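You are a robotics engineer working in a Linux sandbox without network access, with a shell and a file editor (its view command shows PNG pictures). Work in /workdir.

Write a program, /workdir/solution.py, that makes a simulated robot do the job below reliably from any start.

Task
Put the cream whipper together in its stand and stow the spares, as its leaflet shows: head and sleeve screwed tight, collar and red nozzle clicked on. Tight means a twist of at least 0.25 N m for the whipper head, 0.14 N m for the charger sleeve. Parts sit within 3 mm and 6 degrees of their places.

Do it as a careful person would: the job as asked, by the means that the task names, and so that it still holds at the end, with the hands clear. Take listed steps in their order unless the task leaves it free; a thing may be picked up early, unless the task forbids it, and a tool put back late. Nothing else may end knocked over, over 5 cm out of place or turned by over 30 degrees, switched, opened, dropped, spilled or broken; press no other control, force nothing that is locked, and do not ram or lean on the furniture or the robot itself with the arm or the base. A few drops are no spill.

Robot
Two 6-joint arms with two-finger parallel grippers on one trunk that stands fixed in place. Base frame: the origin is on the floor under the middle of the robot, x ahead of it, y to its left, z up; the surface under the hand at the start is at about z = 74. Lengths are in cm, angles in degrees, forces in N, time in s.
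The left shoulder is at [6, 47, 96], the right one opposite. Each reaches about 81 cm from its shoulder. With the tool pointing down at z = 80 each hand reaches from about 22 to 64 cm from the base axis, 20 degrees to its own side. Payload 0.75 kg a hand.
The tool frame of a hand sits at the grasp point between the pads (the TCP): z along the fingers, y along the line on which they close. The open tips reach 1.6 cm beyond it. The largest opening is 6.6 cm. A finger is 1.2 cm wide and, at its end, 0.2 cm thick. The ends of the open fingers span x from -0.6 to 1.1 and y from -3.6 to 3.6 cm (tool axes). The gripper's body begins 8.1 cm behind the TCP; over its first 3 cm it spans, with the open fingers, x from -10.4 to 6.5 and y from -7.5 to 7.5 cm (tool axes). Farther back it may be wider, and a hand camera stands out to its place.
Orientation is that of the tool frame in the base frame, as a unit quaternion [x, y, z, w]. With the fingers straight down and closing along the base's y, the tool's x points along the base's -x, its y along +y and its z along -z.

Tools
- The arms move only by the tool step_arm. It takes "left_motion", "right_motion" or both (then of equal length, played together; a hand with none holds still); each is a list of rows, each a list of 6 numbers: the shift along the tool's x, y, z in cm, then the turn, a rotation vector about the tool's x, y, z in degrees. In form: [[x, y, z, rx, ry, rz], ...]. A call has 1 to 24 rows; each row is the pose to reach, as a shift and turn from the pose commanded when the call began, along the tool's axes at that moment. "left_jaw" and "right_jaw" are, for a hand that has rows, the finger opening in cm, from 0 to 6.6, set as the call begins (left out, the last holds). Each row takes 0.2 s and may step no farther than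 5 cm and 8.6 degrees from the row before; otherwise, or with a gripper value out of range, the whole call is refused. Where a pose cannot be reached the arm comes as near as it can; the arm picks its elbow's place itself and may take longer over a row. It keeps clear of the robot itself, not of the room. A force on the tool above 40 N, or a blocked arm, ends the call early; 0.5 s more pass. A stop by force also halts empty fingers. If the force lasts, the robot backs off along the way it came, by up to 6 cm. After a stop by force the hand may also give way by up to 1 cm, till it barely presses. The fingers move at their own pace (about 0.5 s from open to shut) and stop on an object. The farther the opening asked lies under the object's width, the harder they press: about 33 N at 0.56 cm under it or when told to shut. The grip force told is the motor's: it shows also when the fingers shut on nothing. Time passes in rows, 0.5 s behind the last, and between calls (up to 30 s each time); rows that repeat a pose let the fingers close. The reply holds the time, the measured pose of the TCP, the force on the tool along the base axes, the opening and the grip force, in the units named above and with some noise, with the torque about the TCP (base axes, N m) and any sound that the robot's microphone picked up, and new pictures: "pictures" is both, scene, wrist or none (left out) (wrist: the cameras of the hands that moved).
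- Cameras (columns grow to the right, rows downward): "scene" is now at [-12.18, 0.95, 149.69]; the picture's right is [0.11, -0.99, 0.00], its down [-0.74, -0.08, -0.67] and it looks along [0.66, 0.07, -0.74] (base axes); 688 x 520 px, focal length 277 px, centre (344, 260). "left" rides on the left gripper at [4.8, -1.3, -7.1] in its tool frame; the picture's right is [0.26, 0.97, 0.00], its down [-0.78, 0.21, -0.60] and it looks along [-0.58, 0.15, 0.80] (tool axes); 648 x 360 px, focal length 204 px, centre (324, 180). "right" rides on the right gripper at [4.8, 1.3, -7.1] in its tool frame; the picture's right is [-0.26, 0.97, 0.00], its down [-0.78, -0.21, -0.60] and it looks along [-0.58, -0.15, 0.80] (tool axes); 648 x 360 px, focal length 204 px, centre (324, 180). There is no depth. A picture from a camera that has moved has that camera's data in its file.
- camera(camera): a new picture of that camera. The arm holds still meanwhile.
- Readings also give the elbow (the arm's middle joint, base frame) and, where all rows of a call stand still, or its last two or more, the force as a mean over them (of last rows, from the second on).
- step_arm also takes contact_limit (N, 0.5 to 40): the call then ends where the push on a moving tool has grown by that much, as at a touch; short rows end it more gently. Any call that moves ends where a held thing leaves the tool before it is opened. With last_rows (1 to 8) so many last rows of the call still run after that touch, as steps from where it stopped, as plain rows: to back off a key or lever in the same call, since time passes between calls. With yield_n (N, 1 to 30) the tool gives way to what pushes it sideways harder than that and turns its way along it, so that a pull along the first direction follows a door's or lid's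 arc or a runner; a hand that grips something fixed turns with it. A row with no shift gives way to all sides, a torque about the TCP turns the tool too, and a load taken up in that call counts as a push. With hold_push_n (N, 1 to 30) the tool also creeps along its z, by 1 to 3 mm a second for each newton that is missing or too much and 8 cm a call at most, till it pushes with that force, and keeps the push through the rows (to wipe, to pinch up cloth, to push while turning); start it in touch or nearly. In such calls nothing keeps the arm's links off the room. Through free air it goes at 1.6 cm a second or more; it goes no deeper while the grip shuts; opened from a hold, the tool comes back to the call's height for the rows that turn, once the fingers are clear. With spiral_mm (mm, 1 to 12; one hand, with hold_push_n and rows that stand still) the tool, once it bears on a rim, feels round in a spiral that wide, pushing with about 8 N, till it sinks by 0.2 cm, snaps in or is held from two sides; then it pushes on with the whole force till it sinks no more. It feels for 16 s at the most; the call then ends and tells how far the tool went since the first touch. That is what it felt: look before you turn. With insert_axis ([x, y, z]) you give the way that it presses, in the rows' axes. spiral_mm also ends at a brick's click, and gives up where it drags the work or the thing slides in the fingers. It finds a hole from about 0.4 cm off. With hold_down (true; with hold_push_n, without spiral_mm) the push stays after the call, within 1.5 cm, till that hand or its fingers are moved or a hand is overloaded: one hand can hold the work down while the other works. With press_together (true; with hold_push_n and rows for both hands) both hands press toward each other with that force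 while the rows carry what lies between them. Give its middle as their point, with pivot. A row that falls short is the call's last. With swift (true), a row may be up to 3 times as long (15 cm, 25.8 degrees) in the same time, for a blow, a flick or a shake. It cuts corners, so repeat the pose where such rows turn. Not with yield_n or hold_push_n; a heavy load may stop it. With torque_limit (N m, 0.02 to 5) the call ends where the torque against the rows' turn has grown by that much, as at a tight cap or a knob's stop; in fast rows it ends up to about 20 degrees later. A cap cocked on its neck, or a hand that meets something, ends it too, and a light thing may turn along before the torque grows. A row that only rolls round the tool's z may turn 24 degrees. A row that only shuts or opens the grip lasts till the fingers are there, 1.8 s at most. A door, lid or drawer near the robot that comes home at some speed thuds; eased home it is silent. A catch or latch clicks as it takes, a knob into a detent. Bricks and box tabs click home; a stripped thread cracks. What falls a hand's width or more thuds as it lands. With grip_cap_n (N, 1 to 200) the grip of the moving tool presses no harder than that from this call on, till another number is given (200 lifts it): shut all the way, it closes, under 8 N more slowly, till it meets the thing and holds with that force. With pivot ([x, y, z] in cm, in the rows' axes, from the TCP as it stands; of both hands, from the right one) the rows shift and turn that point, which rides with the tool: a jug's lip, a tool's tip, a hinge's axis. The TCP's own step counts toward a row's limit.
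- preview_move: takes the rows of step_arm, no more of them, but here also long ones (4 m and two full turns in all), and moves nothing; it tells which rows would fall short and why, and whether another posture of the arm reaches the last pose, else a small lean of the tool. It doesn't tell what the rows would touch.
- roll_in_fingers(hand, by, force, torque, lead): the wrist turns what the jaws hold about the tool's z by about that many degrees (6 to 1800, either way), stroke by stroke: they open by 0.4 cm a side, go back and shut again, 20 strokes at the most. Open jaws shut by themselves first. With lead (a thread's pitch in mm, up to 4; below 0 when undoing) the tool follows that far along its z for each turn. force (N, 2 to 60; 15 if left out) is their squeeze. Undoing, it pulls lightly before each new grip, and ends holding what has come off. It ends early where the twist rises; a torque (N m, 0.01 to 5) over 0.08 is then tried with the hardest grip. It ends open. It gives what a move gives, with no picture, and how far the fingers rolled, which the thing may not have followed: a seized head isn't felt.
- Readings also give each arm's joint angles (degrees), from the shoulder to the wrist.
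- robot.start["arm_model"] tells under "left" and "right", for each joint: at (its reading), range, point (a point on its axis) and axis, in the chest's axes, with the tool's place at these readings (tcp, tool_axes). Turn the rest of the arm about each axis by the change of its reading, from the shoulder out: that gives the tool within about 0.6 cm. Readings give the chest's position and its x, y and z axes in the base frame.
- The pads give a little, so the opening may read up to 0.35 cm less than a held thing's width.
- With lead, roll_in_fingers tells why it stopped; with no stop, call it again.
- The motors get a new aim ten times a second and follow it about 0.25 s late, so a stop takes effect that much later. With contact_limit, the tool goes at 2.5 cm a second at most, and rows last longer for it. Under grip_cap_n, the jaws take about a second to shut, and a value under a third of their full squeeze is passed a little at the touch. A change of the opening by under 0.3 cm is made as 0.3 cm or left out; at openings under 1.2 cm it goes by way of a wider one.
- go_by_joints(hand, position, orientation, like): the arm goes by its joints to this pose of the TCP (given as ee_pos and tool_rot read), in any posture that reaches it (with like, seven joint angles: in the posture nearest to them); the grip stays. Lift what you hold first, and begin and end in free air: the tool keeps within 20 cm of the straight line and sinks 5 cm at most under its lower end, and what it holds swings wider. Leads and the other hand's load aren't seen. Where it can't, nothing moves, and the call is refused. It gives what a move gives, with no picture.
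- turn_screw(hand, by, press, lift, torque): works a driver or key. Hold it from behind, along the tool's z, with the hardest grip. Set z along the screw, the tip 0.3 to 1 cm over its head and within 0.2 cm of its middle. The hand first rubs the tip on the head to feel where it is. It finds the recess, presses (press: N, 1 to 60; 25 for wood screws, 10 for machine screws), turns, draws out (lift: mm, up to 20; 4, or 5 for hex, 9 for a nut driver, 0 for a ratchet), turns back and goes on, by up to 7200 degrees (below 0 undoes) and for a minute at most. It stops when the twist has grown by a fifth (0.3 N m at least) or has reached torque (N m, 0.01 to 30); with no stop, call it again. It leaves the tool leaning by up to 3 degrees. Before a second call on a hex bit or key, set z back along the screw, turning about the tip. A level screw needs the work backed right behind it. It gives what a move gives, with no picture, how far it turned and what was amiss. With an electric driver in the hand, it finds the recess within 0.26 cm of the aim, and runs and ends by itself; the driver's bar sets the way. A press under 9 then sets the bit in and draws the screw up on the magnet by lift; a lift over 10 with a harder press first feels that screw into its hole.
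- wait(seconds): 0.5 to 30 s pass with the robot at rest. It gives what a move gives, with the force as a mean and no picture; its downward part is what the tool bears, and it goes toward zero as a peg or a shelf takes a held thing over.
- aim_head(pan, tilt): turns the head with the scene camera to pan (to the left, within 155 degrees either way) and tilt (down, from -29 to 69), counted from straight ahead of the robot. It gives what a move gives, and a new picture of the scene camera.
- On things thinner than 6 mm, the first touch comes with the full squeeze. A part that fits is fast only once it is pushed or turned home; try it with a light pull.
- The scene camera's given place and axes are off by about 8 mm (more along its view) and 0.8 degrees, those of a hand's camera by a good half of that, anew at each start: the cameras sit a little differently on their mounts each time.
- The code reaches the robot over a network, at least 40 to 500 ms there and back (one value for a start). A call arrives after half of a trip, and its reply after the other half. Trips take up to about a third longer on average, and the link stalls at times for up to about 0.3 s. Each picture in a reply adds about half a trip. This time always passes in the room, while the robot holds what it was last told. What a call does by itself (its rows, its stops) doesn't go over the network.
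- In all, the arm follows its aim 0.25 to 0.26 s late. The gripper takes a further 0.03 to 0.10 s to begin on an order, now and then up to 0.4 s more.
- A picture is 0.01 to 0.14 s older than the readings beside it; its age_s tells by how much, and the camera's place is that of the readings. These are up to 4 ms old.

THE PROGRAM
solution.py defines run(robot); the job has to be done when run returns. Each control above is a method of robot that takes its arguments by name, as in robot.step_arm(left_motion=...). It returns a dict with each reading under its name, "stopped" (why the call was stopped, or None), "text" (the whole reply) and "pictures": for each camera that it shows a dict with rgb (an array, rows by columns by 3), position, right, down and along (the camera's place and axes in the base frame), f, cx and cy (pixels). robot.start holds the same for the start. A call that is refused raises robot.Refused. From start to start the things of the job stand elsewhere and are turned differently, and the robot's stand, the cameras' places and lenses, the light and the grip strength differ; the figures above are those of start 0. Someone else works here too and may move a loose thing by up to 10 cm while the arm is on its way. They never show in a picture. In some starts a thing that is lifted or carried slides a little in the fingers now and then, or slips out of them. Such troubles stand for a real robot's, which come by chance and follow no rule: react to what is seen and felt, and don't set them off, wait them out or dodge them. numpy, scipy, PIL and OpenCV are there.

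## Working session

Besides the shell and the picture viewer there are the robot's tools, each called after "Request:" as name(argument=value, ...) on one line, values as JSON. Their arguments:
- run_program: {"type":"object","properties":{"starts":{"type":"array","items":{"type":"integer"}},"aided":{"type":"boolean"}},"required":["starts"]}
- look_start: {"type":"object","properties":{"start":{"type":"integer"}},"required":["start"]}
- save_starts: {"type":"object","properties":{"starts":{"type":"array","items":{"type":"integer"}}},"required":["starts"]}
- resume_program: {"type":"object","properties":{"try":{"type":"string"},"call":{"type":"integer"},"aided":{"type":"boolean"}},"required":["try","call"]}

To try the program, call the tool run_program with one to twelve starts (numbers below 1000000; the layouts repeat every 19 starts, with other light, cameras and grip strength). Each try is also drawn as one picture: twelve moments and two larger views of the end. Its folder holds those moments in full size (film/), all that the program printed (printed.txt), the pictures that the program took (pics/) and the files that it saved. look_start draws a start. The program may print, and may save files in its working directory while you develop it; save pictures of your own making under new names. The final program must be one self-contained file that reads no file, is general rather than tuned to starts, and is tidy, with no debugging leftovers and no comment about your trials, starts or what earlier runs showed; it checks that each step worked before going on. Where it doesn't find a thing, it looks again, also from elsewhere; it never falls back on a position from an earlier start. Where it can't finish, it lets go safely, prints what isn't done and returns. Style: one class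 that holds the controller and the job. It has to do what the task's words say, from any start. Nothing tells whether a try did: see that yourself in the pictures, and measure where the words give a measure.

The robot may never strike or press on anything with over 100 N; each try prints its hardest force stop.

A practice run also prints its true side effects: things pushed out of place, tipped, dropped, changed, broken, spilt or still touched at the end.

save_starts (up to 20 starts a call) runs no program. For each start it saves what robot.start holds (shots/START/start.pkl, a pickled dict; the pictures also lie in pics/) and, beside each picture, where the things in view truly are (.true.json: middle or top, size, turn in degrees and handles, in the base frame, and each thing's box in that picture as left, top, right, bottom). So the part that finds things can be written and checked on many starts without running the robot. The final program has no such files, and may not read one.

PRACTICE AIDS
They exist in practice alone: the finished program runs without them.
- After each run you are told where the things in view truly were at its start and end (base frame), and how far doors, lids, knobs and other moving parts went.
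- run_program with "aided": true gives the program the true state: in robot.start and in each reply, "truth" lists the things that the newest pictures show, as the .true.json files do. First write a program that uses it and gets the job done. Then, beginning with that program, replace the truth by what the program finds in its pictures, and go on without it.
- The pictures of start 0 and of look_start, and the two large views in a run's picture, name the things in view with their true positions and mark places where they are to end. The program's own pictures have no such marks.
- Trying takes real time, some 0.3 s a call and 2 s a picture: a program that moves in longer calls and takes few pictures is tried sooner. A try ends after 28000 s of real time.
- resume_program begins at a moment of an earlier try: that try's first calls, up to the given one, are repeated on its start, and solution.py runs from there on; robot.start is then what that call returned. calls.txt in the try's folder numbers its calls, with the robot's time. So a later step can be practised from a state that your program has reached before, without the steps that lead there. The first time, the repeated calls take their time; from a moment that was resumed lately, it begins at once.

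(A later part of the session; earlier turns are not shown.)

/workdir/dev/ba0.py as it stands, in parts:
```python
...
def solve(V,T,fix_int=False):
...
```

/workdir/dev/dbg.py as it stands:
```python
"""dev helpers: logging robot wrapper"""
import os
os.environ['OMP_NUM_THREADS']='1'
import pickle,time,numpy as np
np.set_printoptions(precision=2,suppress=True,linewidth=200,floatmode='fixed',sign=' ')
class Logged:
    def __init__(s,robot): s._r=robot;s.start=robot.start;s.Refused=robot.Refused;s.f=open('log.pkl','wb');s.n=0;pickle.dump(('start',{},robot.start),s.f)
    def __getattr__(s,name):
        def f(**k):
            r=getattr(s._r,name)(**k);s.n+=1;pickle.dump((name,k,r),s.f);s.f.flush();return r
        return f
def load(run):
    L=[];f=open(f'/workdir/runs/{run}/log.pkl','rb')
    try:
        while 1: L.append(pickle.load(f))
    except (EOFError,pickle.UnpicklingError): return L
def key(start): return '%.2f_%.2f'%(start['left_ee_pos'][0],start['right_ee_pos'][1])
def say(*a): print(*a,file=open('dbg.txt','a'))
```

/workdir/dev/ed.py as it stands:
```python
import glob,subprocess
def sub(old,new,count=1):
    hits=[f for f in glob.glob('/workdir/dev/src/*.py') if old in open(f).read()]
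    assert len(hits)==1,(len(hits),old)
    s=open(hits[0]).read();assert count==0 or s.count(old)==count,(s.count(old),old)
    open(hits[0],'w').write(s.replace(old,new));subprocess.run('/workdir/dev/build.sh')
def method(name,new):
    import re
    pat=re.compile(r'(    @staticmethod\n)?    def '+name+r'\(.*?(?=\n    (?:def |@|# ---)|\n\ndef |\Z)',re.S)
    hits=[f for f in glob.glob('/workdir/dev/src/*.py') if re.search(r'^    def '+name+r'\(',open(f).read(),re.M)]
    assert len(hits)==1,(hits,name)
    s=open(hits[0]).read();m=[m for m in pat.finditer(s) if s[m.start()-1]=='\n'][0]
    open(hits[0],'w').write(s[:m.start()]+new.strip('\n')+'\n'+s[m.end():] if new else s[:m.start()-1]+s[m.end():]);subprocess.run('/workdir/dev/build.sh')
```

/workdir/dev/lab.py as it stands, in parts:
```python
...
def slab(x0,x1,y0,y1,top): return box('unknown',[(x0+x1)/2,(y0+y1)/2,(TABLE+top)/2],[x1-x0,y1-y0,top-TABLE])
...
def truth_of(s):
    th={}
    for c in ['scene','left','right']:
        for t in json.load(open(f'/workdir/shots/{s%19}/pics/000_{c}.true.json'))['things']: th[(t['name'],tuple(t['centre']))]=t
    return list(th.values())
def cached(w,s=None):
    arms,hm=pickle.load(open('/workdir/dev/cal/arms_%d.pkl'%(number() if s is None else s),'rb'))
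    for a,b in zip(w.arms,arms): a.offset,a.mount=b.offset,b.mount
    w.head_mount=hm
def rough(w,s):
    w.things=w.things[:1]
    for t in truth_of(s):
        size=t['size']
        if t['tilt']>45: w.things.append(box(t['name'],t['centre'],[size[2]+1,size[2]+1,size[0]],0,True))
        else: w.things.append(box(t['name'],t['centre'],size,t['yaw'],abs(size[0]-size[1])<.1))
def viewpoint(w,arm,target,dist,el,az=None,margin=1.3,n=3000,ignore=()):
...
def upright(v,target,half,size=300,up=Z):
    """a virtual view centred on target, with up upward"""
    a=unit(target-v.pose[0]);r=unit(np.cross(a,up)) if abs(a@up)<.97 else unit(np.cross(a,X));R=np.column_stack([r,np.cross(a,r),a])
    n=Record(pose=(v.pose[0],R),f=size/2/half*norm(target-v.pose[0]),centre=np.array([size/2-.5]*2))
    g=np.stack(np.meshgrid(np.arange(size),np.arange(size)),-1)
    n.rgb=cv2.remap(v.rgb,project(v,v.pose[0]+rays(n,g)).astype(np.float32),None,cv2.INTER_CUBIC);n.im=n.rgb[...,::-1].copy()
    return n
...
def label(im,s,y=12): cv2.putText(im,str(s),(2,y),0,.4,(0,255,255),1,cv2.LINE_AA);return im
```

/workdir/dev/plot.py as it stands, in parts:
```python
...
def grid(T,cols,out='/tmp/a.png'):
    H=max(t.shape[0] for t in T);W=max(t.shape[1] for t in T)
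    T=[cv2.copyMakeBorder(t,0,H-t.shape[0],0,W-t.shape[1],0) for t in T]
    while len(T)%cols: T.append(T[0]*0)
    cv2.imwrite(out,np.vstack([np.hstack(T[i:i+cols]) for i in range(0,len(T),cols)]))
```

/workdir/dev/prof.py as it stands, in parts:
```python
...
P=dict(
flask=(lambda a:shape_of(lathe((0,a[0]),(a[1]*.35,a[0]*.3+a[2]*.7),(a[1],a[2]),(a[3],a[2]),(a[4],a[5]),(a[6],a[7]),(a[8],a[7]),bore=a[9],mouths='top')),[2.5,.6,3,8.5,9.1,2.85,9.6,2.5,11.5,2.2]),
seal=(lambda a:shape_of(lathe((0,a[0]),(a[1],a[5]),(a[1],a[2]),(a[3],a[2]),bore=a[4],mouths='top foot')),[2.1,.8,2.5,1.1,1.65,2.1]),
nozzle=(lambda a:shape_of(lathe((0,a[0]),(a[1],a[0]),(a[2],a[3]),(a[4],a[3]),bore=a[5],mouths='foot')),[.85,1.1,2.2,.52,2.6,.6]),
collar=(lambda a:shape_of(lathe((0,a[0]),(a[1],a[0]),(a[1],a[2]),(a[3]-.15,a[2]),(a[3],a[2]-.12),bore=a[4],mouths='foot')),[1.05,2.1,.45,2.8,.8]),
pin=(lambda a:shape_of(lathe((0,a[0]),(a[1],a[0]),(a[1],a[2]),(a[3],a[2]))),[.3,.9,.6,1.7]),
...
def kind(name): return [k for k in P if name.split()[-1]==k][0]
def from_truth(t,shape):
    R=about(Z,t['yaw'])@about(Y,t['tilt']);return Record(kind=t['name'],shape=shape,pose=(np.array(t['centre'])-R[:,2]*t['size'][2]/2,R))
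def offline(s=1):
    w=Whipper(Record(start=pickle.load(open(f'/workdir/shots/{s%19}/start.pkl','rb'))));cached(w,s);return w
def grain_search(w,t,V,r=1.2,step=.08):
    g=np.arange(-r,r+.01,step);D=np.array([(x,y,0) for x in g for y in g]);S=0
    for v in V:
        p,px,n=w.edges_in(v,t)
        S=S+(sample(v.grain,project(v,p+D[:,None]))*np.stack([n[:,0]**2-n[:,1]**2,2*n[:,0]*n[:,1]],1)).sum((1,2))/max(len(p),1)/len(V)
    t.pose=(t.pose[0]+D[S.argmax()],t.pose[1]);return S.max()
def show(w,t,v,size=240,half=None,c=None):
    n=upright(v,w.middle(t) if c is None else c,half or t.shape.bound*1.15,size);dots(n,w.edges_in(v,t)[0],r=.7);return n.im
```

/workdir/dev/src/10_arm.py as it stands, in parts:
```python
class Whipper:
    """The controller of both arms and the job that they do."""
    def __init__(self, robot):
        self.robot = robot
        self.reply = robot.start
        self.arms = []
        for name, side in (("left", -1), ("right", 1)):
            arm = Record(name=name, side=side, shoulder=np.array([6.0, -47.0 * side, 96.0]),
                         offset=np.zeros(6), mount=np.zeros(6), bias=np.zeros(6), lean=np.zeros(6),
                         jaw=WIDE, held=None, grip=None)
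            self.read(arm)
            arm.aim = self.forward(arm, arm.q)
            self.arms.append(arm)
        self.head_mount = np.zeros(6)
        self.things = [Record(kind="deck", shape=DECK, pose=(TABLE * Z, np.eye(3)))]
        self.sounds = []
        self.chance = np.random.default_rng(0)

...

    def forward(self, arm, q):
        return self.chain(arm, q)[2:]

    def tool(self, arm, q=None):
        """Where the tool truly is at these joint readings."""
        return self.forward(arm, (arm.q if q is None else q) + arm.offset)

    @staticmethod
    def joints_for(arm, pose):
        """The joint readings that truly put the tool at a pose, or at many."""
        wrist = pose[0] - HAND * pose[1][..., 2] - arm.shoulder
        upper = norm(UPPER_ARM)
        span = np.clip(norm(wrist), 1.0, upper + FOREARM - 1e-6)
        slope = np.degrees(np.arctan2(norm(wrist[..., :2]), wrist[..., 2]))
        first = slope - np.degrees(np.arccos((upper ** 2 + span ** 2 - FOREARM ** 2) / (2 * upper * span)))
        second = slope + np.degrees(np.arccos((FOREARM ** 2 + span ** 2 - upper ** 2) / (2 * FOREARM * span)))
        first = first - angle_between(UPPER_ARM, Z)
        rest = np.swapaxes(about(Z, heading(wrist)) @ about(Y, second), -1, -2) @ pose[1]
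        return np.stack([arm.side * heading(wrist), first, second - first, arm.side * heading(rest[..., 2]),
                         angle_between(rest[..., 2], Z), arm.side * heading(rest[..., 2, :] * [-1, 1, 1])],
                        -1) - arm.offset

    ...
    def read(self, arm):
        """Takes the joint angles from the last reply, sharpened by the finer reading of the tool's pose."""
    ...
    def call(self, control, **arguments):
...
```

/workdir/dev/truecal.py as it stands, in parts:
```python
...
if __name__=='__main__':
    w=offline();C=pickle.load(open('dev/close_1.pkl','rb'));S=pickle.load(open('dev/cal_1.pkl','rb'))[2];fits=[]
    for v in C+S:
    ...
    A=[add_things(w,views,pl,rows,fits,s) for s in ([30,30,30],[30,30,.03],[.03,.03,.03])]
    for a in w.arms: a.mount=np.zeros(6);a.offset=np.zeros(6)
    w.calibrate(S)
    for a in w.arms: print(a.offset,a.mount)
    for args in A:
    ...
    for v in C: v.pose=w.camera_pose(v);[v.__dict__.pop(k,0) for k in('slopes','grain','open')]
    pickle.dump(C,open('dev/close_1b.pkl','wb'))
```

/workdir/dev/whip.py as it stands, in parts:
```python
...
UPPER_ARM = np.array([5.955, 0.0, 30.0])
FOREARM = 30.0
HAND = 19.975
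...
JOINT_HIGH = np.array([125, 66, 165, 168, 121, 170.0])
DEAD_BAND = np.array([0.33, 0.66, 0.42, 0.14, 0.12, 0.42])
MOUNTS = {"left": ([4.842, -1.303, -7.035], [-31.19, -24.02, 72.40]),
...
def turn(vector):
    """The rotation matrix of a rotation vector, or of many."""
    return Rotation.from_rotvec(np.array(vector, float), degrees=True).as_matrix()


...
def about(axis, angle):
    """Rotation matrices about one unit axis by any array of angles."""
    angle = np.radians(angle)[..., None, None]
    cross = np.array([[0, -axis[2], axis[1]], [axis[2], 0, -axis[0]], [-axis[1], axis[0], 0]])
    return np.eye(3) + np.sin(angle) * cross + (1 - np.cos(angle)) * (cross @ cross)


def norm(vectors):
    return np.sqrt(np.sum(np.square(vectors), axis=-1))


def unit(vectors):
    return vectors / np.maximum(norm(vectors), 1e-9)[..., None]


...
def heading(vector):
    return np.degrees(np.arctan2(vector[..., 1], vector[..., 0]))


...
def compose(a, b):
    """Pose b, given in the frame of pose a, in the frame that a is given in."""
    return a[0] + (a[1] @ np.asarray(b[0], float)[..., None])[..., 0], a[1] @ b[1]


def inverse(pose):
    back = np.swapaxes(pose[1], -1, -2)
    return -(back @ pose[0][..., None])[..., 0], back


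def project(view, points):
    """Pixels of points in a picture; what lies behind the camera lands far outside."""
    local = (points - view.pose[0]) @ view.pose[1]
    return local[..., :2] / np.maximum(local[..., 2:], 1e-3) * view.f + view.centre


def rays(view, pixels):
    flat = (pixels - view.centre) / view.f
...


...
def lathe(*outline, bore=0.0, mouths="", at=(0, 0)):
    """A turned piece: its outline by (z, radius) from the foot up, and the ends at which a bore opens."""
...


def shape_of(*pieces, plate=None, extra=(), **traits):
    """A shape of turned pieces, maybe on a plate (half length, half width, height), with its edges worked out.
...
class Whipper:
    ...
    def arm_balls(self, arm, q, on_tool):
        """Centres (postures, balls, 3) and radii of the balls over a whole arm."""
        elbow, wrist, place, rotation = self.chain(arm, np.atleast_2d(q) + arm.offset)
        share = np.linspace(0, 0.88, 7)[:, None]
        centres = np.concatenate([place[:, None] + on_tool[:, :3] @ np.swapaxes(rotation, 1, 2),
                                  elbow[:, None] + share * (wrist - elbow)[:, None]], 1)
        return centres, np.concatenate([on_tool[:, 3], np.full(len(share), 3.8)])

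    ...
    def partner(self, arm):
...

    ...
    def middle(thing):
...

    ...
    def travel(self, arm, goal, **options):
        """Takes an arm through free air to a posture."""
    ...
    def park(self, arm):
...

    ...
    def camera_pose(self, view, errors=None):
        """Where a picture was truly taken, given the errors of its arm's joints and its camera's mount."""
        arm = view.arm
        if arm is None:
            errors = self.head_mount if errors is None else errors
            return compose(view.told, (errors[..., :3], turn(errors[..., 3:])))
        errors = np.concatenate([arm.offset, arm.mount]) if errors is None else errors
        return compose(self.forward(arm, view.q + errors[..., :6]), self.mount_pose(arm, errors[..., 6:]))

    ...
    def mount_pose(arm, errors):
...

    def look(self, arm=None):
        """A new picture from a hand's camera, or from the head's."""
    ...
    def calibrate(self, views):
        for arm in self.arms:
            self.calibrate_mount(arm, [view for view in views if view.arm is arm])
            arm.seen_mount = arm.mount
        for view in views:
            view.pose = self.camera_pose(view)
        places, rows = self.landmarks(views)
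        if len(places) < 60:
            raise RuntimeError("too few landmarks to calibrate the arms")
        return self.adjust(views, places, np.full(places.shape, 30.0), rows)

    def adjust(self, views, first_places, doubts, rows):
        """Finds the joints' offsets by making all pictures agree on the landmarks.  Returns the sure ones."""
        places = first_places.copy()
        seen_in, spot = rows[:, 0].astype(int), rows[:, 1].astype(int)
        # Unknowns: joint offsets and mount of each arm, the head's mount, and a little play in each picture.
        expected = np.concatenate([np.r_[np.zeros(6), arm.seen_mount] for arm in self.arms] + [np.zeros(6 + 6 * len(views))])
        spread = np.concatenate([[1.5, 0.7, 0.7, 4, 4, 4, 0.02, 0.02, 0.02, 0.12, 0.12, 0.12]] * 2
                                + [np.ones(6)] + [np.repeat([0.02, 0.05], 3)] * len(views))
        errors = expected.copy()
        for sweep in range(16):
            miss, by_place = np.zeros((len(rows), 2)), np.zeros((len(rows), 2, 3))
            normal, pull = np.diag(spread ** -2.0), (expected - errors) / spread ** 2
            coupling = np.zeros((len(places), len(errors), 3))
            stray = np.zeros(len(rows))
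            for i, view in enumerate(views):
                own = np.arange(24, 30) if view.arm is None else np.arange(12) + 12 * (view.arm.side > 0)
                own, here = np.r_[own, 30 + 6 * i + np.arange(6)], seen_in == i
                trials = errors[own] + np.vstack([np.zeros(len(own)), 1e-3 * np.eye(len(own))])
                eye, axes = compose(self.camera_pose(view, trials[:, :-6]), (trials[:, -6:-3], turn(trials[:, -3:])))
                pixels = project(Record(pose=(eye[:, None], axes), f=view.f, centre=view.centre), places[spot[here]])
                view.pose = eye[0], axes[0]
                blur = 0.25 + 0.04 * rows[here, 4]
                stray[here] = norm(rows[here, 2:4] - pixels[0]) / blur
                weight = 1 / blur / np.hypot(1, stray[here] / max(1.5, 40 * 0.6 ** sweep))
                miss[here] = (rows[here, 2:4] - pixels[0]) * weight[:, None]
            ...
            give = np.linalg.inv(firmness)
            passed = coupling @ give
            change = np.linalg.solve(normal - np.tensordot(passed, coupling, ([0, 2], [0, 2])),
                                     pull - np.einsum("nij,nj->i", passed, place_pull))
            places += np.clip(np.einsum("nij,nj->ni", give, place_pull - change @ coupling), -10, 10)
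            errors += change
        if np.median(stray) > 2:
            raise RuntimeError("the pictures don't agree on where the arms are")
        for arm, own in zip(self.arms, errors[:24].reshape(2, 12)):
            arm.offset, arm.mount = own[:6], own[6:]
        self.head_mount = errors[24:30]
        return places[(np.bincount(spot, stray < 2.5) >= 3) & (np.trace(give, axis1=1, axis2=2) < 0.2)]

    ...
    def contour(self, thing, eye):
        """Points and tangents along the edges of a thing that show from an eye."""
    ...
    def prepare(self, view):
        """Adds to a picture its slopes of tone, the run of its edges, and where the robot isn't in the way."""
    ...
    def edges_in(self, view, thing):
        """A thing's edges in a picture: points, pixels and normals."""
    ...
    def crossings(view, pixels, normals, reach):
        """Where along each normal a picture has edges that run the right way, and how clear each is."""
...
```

```bash
cd /workdir && ./py - <<'E'
from ed import *
sub('''offset=np.zeros(6), mount=np.zeros(6), bias''','''errors=np.zeros(18), mount=np.zeros(6), bias''')
method('chain','''
    @staticmethod
    def chain(arm, q):
        """Elbow, wrist, tool position and tool rotation, seen from the shoulder, for joint angles (..., 6)."""
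        q = np.moveaxis(np.asarray(q, float), -1, 0)
        waist = about(Z, arm.side * q[0])
        elbow = waist @ about(Y, q[1]) @ UPPER_ARM
        forearm = waist @ about(Y, q[1] + q[2])
        wrist = elbow + FOREARM * forearm[..., 2]
        tool = forearm @ about(Z, arm.side * q[3]) @ about(Y, q[4]) @ about(Z, arm.side * q[5])
        return elbow, wrist, wrist + HAND * tool[..., 2], tool
''')
method('forward','''
    def forward(self, arm, q):
        """Where the robot takes its tool to be at these joint readings."""
        place, rotation = self.chain(arm, q)[2:]
        return arm.shoulder + place, rotation

    @staticmethod
    def footing(arm, errors):
        """Where an arm truly stands.  Its errors are those of six joints, the camera's mount and the footing."""
        return arm.shoulder + errors[..., 12:15], turn(errors[..., 15:])
''')
method('tool','''
    def tool(self, arm, q=None, errors=None):
        """Where the tool truly is at these joint readings."""
        errors = arm.errors if errors is None else errors
        return compose(self.footing(arm, errors), self.chain(arm, (arm.q if q is None else q) + errors[..., :6])[2:])
''')
sub('''    @staticmethod
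    def joints_for(arm, pose):
        """The joint readings that truly put the tool at a pose, or at many."""
        wrist = pose[0] - HAND * pose[1][..., 2] - arm.shoulder
''','''    def joints_for(self, arm, pose):
        """The joint readings that truly put the tool at a pose, or at many."""
        pose = compose(inverse(self.footing(arm, arm.errors)), pose)
        wrist = pose[0] - HAND * pose[1][..., 2]
''')
sub("-1) - arm.offset","-1) - arm.errors[:6]")
sub("np.atleast_2d(q) + arm.offset)","np.atleast_2d(q) + arm.errors[:6])\n        foot = self.footing(arm, arm.errors)")
sub("return centres, np.concatenate([on_tool","return foot[0] + centres @ foot[1].T, np.concatenate([on_tool")
sub('''        errors = np.concatenate([arm.offset, arm.mount]) if errors is None else errors
        return compose(self.forward(arm, view.q + errors[..., :6]), self.mount_pose(arm, errors[..., 6:]))''','''        errors = arm.errors if errors is None else errors
        return compose(self.tool(arm, view.q, errors), self.mount_pose(arm, errors[..., 6:12]))''')
sub("            arm.seen_mount = arm.mount\n","            arm.errors[6:12] = arm.mount\n")
sub('''        # Unknowns: joint offsets and mount of each arm, the head's mount, and a little play in each picture.
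        expected = np.concatenate([np.r_[np.zeros(6), arm.seen_mount] for arm in self.arms] + [np.zeros(6 + 6 * len(views))])
        spread = np.concatenate([[1.5, 0.7, 0.7, 4, 4, 4, 0.02, 0.02, 0.02, 0.12, 0.12, 0.12]] * 2
                                + [np.ones(6)] + [np.repeat([0.02, 0.05], 3)] * len(views))''','''        # Unknowns: the errors of each arm, the head's mount, and a little play in each picture.
        expected = np.concatenate([np.pad(arm.mount, 6) for arm in self.arms] + [np.zeros(6 + 6 * len(views))])
        spread = np.concatenate([ERROR_SPREAD] * 2 + [np.ones(6)] + [np.repeat([0.015, 0.04], 3)] * len(views))''')
sub("own = np.arange(24, 30) if view.arm is None else np.arange(12) + 12 * (view.arm.side > 0)","own = np.arange(36, 42) if view.arm is None else np.arange(18) + 18 * (view.arm.side > 0)")
sub("30 + 6 * i + np.arange(6)","42 + 6 * i + np.arange(6)")
sub('''        for arm, own in zip(self.arms, errors[:24].reshape(2, 12)):
            arm.offset, arm.mount = own[:6], own[6:]
        self.head_mount = errors[24:30]''','''        self.arms[0].errors, self.arms[1].errors, self.head_mount = np.split(errors[:42], [18, 36])''')
sub('DEAD_BAND = np','ERROR_SPREAD = [1.5, 0.4, 0.4, 4, 4, 4, 0.02, 0.02, 0.02, 0.12, 0.12, 0.12, 0.4, 0.4, 0.3, 0.25, 0.25, 0.01]\nDEAD_BAND = np')
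E
sed -i 's/    for a,b in zip(w.arms,arms): a.offset,a.mount=b.offset,b.mount/    for a,b in zip(w.arms,arms): a.mount=b.mount;a.errors=b.errors if hasattr(b,"errors") else np.r_[b.offset,b.mount,np.zeros(6)]/' dev/lab.py
./py - <<'E'
import re
s=open('/workdir/dev/truecal.py').read()
s=s.replace("a.offset=np.zeros(6)","a.errors=np.zeros(18)").replace("print(a.offset,a.mount)","print(a.errors)")
s=s.replace("    w=offline();C=","    pickle.dump(pickle.load(open('dev/cal_1.pkl','rb'))[:2],open('dev/cal/arms_1.pkl','wb'))\n    w=offline();C=")
open('/workdir/dev/truecal.py','w').write(s)
E
./py dev/truecal.py
cat > solution.py <<'E'
import sys;sys.path.insert(0,'/workdir/dev')
from lab import *
def run(robot):
    w=Whipper(Logged(robot));cached(w);rough(w,1)
    parts=w.things[1:]
    w.things+=[slab(20,90,-90,-33,90.5)]+[slab(58+1.15*i,90,-18,25,76+2*i) for i in range(14)]
    L,R=w.arms;V=[]
    for arm,dy in ((L,6),(R,-5)):
        w.park(w.partner(arm))
        t=parts[0];c=w.middle(t)
        jobs=[(t,c+[0,dy,0],15,el,az) for el,az in ((88,None),(35,180),(40,-90),(40,90),(60,180))]
        if arm is R: jobs+=[(parts[3],w.middle(parts[3]),12,20,az) for az in (-90,-150,-40)]
        for t,c,d,el,az in jobs:
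                q,cost=viewpoint(w,arm,c,d,el,az,ignore=[t],margin=1)
                say(t.kind,el,az,cost)
                if q is None: continue
                try: w.travel(arm,q)
                except RuntimeError as e: say(e);continue
                w.call('wait',seconds=.5);v=w.look(arm);v.kind=t.kind;v.target=c;V.append(v)
    pickle.dump(V,open('/workdir/dev/close_1c.pkl','wb'))
E
```

```text
150
[-1.75  0.08 -0.03  4.10  0.60  0.70 -0.00  0.11 -0.21  0.01 -0.29 -0.17  0.01  0.39  0.10 -0.30  0.00  0.00]
[-1.30 -0.27 -0.11  5.38 -1.13 -0.18  0.46 -0.16 -0.11 -0.03  0.08 -0.63 -0.06 -0.48 -0.08  0.25  0.00 -0.00]
[-1.76  0.14 -0.11  4.07  0.66  0.72  0.02  0.10 -0.20 -0.00 -0.33 -0.16  0.02  0.37  0.04 -0.25 -0.08  0.00]
[-1.29 -0.26 -0.15  5.36 -1.11 -0.20  0.48 -0.17 -0.11 -0.05  0.06 -0.62  0.02 -0.44 -0.02  0.26  0.11 -0.00]
   whipper flask [ 0.14  0.29  0.07] [ 0.21  0.24]
   neck seal [-0.02  0.47  0.04] [ 0.07  0.03]
   valve pin [ 0.27  0.25  0.00] [ 0.06  0.11]
   white nozzle [-0.01  0.33  0.02] [ 0.06  0.05]
   blue nozzle [ 0.16  0.25 -0.00] [ 0.05  0.08]
   cream charger [ 0.29  0.19  0.06] [ 0.07  0.11]
[-1.76  0.15 -0.11  4.07  0.66  0.72  0.02  0.10 -0.20 -0.01 -0.32 -0.16  0.02  0.38  0.06 -0.21 -0.05  0.00]
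[-1.29 -0.29 -0.14  5.35 -1.11 -0.19  0.48 -0.17 -0.11 -0.05  0.06 -0.62  0.02 -0.45 -0.11  0.31  0.15 -0.00]
   whipper flask [ 0.13  0.31  0.04] [ 0.19  0.24]
   neck seal [-0.03  0.49  0.01] [ 0.08  0.04]
   valve pin [ 0.26  0.27 -0.05] [ 0.07  0.11]
   white nozzle [-0.02  0.35 -0.01] [ 0.06  0.04]
   blue nozzle [ 0.14  0.27 -0.04] [ 0.06  0.09]
   cream charger [ 0.28  0.20  0.01] [ 0.07  0.10]
[-1.29  0.17 -0.12  4.07  0.66  0.72  0.02  0.10 -0.20 -0.00 -0.32 -0.16  0.20  0.33  0.05 -0.23 -0.07  0.00]
[-1.77 -0.29 -0.14  5.35 -1.10 -0.20  0.48 -0.17 -0.11 -0.05  0.06 -0.61 -0.58 -0.46 -0.11  0.31  0.15 -0.00]
   whipper flask [ 0.03  0.01  0.04] [ 0.19  0.23]
   neck seal [ 0.03  0.01  0.00] [ 0.08  0.04]
   valve pin [-0.00 -0.02 -0.04] [ 0.07  0.11]
   white nozzle [-0.03  0.00 -0.01] [ 0.06  0.05]
   blue nozzle [-0.01  0.00 -0.04] [ 0.06  0.09]
   cream charger [ 0.01 -0.02  0.01] [ 0.07  0.09]
```

Request:
run_program(starts=[1], aided=true)

```text
start 1: the program ran to its end; ended at 72 s after 33 calls; force stops 0; side effects: none; picture: runs/011_start1/film.png
truly, at the start (base frame, cm): whipper stand middle [50.0, 1.5, 76.3], turned -88.0 degrees; whipper flask middle [36.7, 13.1, 79.7], turned -156.0 degrees; neck seal middle [57.1, 32.2, 74.5], turned 169.0 degrees; valve pin middle [37.5, -7.9, 74.8], turned -145.0 degrees; white nozzle middle [42.1, 23.7, 75.1], turned -76.0 degrees; blue nozzle middle [35.0, 3.9, 75.1], turned 137.0 degrees; cream charger middle [36.3, -12.8, 77.2], turned -53.0 degrees; cream charger middle [52.0, -15.6, 77.2], turned 58.0 degrees; cream charger middle [41.7, -29.3, 77.2], turned 159.0 degrees; cream charger middle [30.3, -9.4, 77.2], turned 18.0 degrees; whipper head middle [32.9, 23.5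, 76.6], turned 10.0 degrees; valve collar middle [41.1, 28.4, 75.0], turned 26.0 degrees; red nozzle middle [51.3, 19.8, 74.8], turned 93.0 degrees; charger sleeve middle [37.9, -2.3, 75.5], turned 39.0 degrees; charger block middle [44.0, -22.0, 76.0], turned -90.0 degrees; cacao liqueur bottle middle [44.0, -36.0, 82.0], turned -90.0 degrees
truly, at the end (base frame, cm): whipper stand middle [50.0, 1.5, 76.3], turned -88.0 degrees; whipper flask middle [36.7, 13.1, 79.7], turned -156.0 degrees; neck seal middle [57.1, 32.2, 74.5], turned 169.0 degrees; valve pin middle [37.5, -7.9, 74.8], turned -145.0 degrees; white nozzle middle [42.1, 23.7, 75.1], turned -76.0 degrees; blue nozzle middle [35.0, 3.9, 75.1], turned 137.0 degrees; cream charger middle [36.3, -12.8, 77.2], turned -53.0 degrees; cream charger middle [52.0, -15.6, 77.2], turned 58.0 degrees; cream charger middle [41.7, -29.3, 77.2], turned 159.0 degrees; cream charger middle [30.3, -9.4, 77.2], turned 18.0 degrees; whipper head middle [32.9, 23.5, 76.6], turned 10.0 degrees; valve collar middle [41.1, 28.4, 75.0], turned 26.0 degrees; red nozzle middle [51.3, 19.8, 74.8], turned 93.0 degrees; charger sleeve middle [37.9, -2.3, 75.5], turned 39.0 degrees; charger block middle [44.0, -22.0, 76.0], turned -90.0 degrees; whipper leaflet middle [68.1, 3.5, 87.3], turned -92.0 degrees
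```

```bash
cd /workdir && cat runs/011_start1/dbg.txt; ./py - <<'E'
from prof import *
V=pickle.load(open('dev/close_1c.pkl','rb'))
grid([label(upright(v,v.target,7 if 'stand' in v.kind else 1.3,360).im,i) for i,v in enumerate(V)],4)
E
```

```text
whipper stand 88 None 1.9362960983091733
whipper stand 35 180 9.946307587108876
whipper stand 40 -90 16.299453787392196
whipper stand 40 90 7.294707142290616
whipper stand 60 180 5.3611265128489105
whipper stand 88 None 4.460193643171028
whipper stand 35 180 3.266669772724981
whipper stand 40 -90 6.294369411163114
whipper stand 40 90 25.704825832536866
whipper stand 60 180 2.4231029295043403
valve pin 20 -90 1000.0
valve pin 20 -150 1000.0
valve pin 20 -40 1000.0
```

View /tmp/a.png

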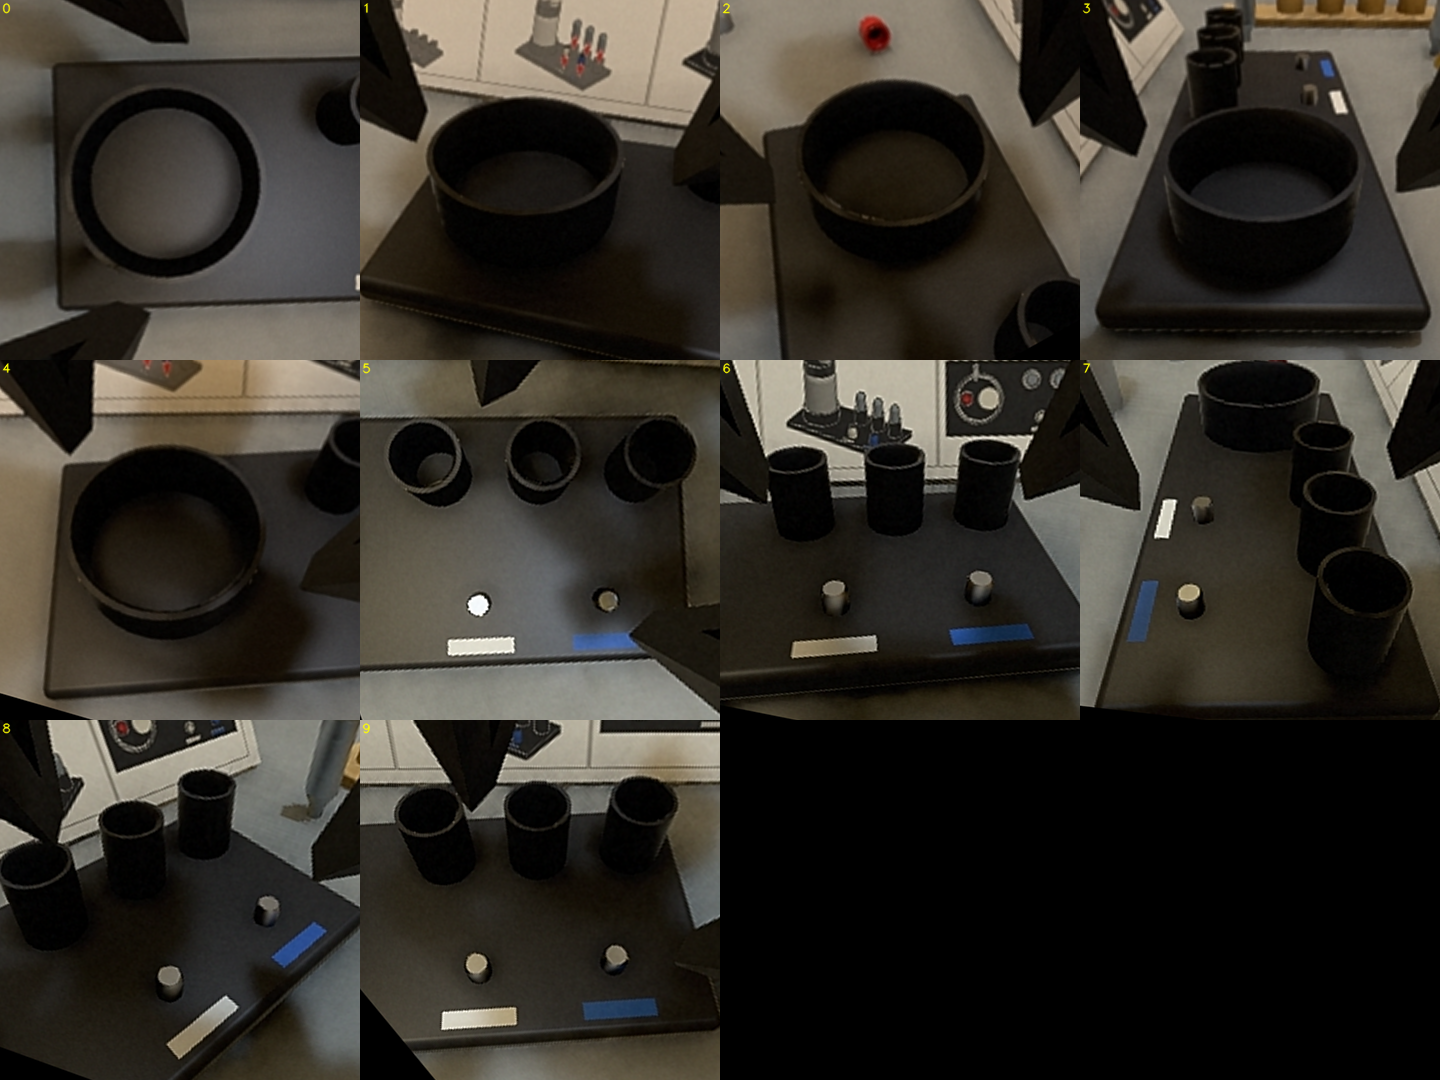

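```bash
cd /workdir && ./py - <<'E'
from prof import *
V=pickle.load(open('dev/close_1c.pkl','rb'));N=[upright(v,v.target,7,360) for v in V]
def tri(*o):
    A=0;b=0
    for i,u,v in o:
        d=rays(N[i],np.array([u%360,v%360.]));M=np.eye(3)-np.outer(d,d);A=A+M;b=b+M@N[i].pose[0]
    return (np.linalg.solve(A,b)-[50,1.5,74])@about(Z,-88.)
print('cup',tri((0,165,182),(1,525,160),(2,895,157),(3,1264,165)))
print('t',tri((5,423,457),(6,798,460),(9,431,815)),tri((5,544,455),(6,895,456),(9,538,809)),tri((5,661,451),(6,989,452),(9,642,804)))
print('p',tri((5,478,606),(6,834,587),(9,476,963),(8,170,975)),tri((5,609,601),(6,981,578),(9,617,955),(8,268,905)))
print('w',tri((5,448,639),(6,792,642),(9,443,1012)),tri((5,515,653),(6,877,651),(9,517,1026)))
print('b',tri((5,573,635),(6,949,630),(9,583,1002)),tri((6,1034,638),(9,658,1016)))
print('corner',tri((0,58,68),(4,68,466),(1,442,142)),tri((0,62,303),(4,50,690),(3,1420,305)))
E
```

```text
cup [-6.48  0.10  3.27]
t [ 1.15  2.53  4.53] [ 5.12  2.52  4.51] [ 9.13  2.59  4.46]
p [ 2.53 -2.60  2.31] [ 7.59 -2.60  2.18]
w [ 1.22 -4.00  1.38] [ 3.87 -4.67  1.43]
b [ 6.26 -4.04  1.39] [ 8.83 -4.71  1.46]
corner [-11.49   5.13   0.29] [-10.93  -4.72   1.26]
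```

```bash
cd /workdir && cat >> dev/prof.py <<'E'
P['stand']=(lambda a:shape_of(lathe((a[0],a[1]),(a[2],a[1]),bore=a[3],mouths='top',at=(a[4],0)),*[lathe((a[0],a[5]),(a[6],a[5]),bore=a[7],mouths='top',at=(a[8]+k*a[9],a[10])) for k in(-1,0,1)],*[lathe((a[0],a[11]),(a[12],a[11]),at=(x,a[15])) for x in a[13:15]],plate=(11.2,5.2,a[0])),[1.4,3.45,3.4,3.15,-6.5,1.25,4.6,1.05,5.1,4,2.55,.4,2.25,2.55,7.6,-2.6])
P['block']=(lambda a:shape_of(*[lathe((a[0],a[1]),(a[2],a[1]),bore=a[3],mouths='top',at=(0,a[4]+k*a[5])) for k in(-1.5,-.5,.5,1.5)],lathe((a[0],a[6]),(a[7],a[6]),bore=a[8],mouths='top',at=(0,a[9])),plate=(2.5,11,a[0])),[1,1.4,4,1.05,-1.5,4,.8,2,.4,8.5])
E
cat > dev/dims.py <<'E'
from prof import *
import sys
w=offline();V=pickle.load(open('dev/close_1b.pkl','rb'))+pickle.load(open('dev/close_1c.pkl','rb'));I=[]
def score(th,vs):
    s=0;n=0
    for v,pl in zip(vs,th.play):
        p,px,nn=w.edges_in(v,th)
        if len(p)<4: continue
        a,b=w.crossings(v,px+pl,nn,4);s+=(b*np.exp(-.5*(a/.9)**2)).max(1).sum();n+=len(p)
    return s/n
for t in truth_of(1):
    if 'bottle' in t['name'] or ('cream' in t['name'] and t['centre'][0]>35): continue
    c=np.array(t['centre']);vs=[v for v in V if (np.abs(project(v,c)-v.centre)<v.centre-15).all()]
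    vs=[w.prepare(v) for v in sorted(vs,key=lambda v:norm(v.pose[0]-c))[:13]]
    f,a=P[kind(t['name'])];a=np.array(a,float);best=None;free=t['tilt'] or 'head' in t['name']
    for dy in (range(0,360,15) if free else (0,)):
        th=from_truth(dict(t,yaw=t['yaw']+dy),f(a));s=grain_search(w,th,vs[:5],1.2 if 'head' in t['name'] else .2,.1)
        if best is None or s>best[0]: best=s,dy,th
    th=best[2];sp=[.3,.3,.01,0,0,5 if free else .3];z0=74 if not t['tilt'] else th.pose[0][2]
    th.pose[0][2]=z0
    for st in (.08,.04,.025):
        w.fit(th,vs,sp,2);th.pose[0][2]=z0
        for k in range(len(a)):
            D=np.arange(-3,4)*st;S=[]
            for d in D:
                b=a.copy();b[k]+=d;th.shape=f(b);S.append(score(th,vs))
            S=np.array(S);e=np.clip(S-(S.max()-.4*np.ptp(S)),0,9);a[k]+=(e@D)/max(e.sum(),1e-12)
        th.shape=f(a)
    print(t['name'],best[1],'%.2f'%score(th,vs),a,th.pose[0],th.pose[1][:,2],'%.1f'%heading(th.pose[1][:,0]),flush=True)
    vs2=sorted([v for v in vs if len(w.edges_in(v,th)[0])>.9*len(w.contour(th,v.pose[0])[0])] or vs,key=lambda v:abs(unit(v.pose[0]-c)@th.pose[1][:,2]))
    I+=[show(w,th,v) for v in (vs2*2)[:2]]
    for v in vs: del v.slopes,v.grain
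grid(I,6)
E
time ./py dev/dims.py
```

```text
whipper stand 0 0.52 [ 1.26  3.42  3.36  3.39 -6.46  1.23  4.53  1.23  5.10  4.02  2.55  0.38  2.25  2.58  7.61 -2.66] [ 50.09   1.55  74.00] [-0.00  0.00  1.00] -88.3
whipper flask 0 0.58 [  2.73   0.31   2.99   8.47   9.13   3.01   9.82   2.52  11.51   2.25] [ 36.73  13.08  74.00] [-0.00  0.00  1.00] -156.0
neck seal 0 0.77 [ 1.93  0.80  2.48  1.11  1.68  2.31] [ 57.14  32.23  74.00] [ 0.00 -0.00  1.00] 169.0
valve pin 0 0.58 [ 0.19  0.86  0.57  1.66] [37.52 -7.90 74.00] [-0.00  0.00  1.00] -145.0
white nozzle 0 0.44 [ 0.83  1.17  2.28  0.47  2.54  0.83] [ 42.07  23.73  74.00] [-0.00 -0.00  1.00] -76.0
blue nozzle 0 0.67 [ 0.81  1.12  2.27  0.48  2.50  0.56] [ 34.98   3.92  74.00] [-0.00 -0.00  1.00] 137.0
cream charger 0 0.72 [ 0.44  0.65  1.63  0.89  5.82  6.33  0.56  6.51] [30.29 -9.43 74.00] [-0.00  0.00  1.00] 18.0
whipper head 180 0.63 [ 2.99  2.38  1.18  5.24  1.02 -1.46  0.68  3.42  0.40  1.75] [ 32.98  22.63  74.00] [-0.00 -0.00  1.00] -170.0
valve collar 345 0.53 [ 1.05  2.05  0.46  2.79  0.81] [ 39.73  28.33  75.00] [ 0.99  0.11  0.00] 4.2
red nozzle 0 0.63 [ 0.78  1.23  2.21  0.46  2.54  0.78] [ 51.34  18.80  75.08] [-0.04  0.96 -0.26] -87.3
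charger sleeve 180 0.73 [ 1.56  5.79  6.01  1.30  1.32] [40.22 -0.45 75.50] [-0.78 -0.63  0.00] -141.1
charger block 0 0.57 [ 0.95  1.36  3.97  1.10 -1.50  4.01  0.47  2.01  0.09  8.91] [ 43.51 -22.03  74.00] [-0.00 -0.00  1.00] -90.1
real	0m44.356s
user	0m44.009s
sys	0m0.328s
```

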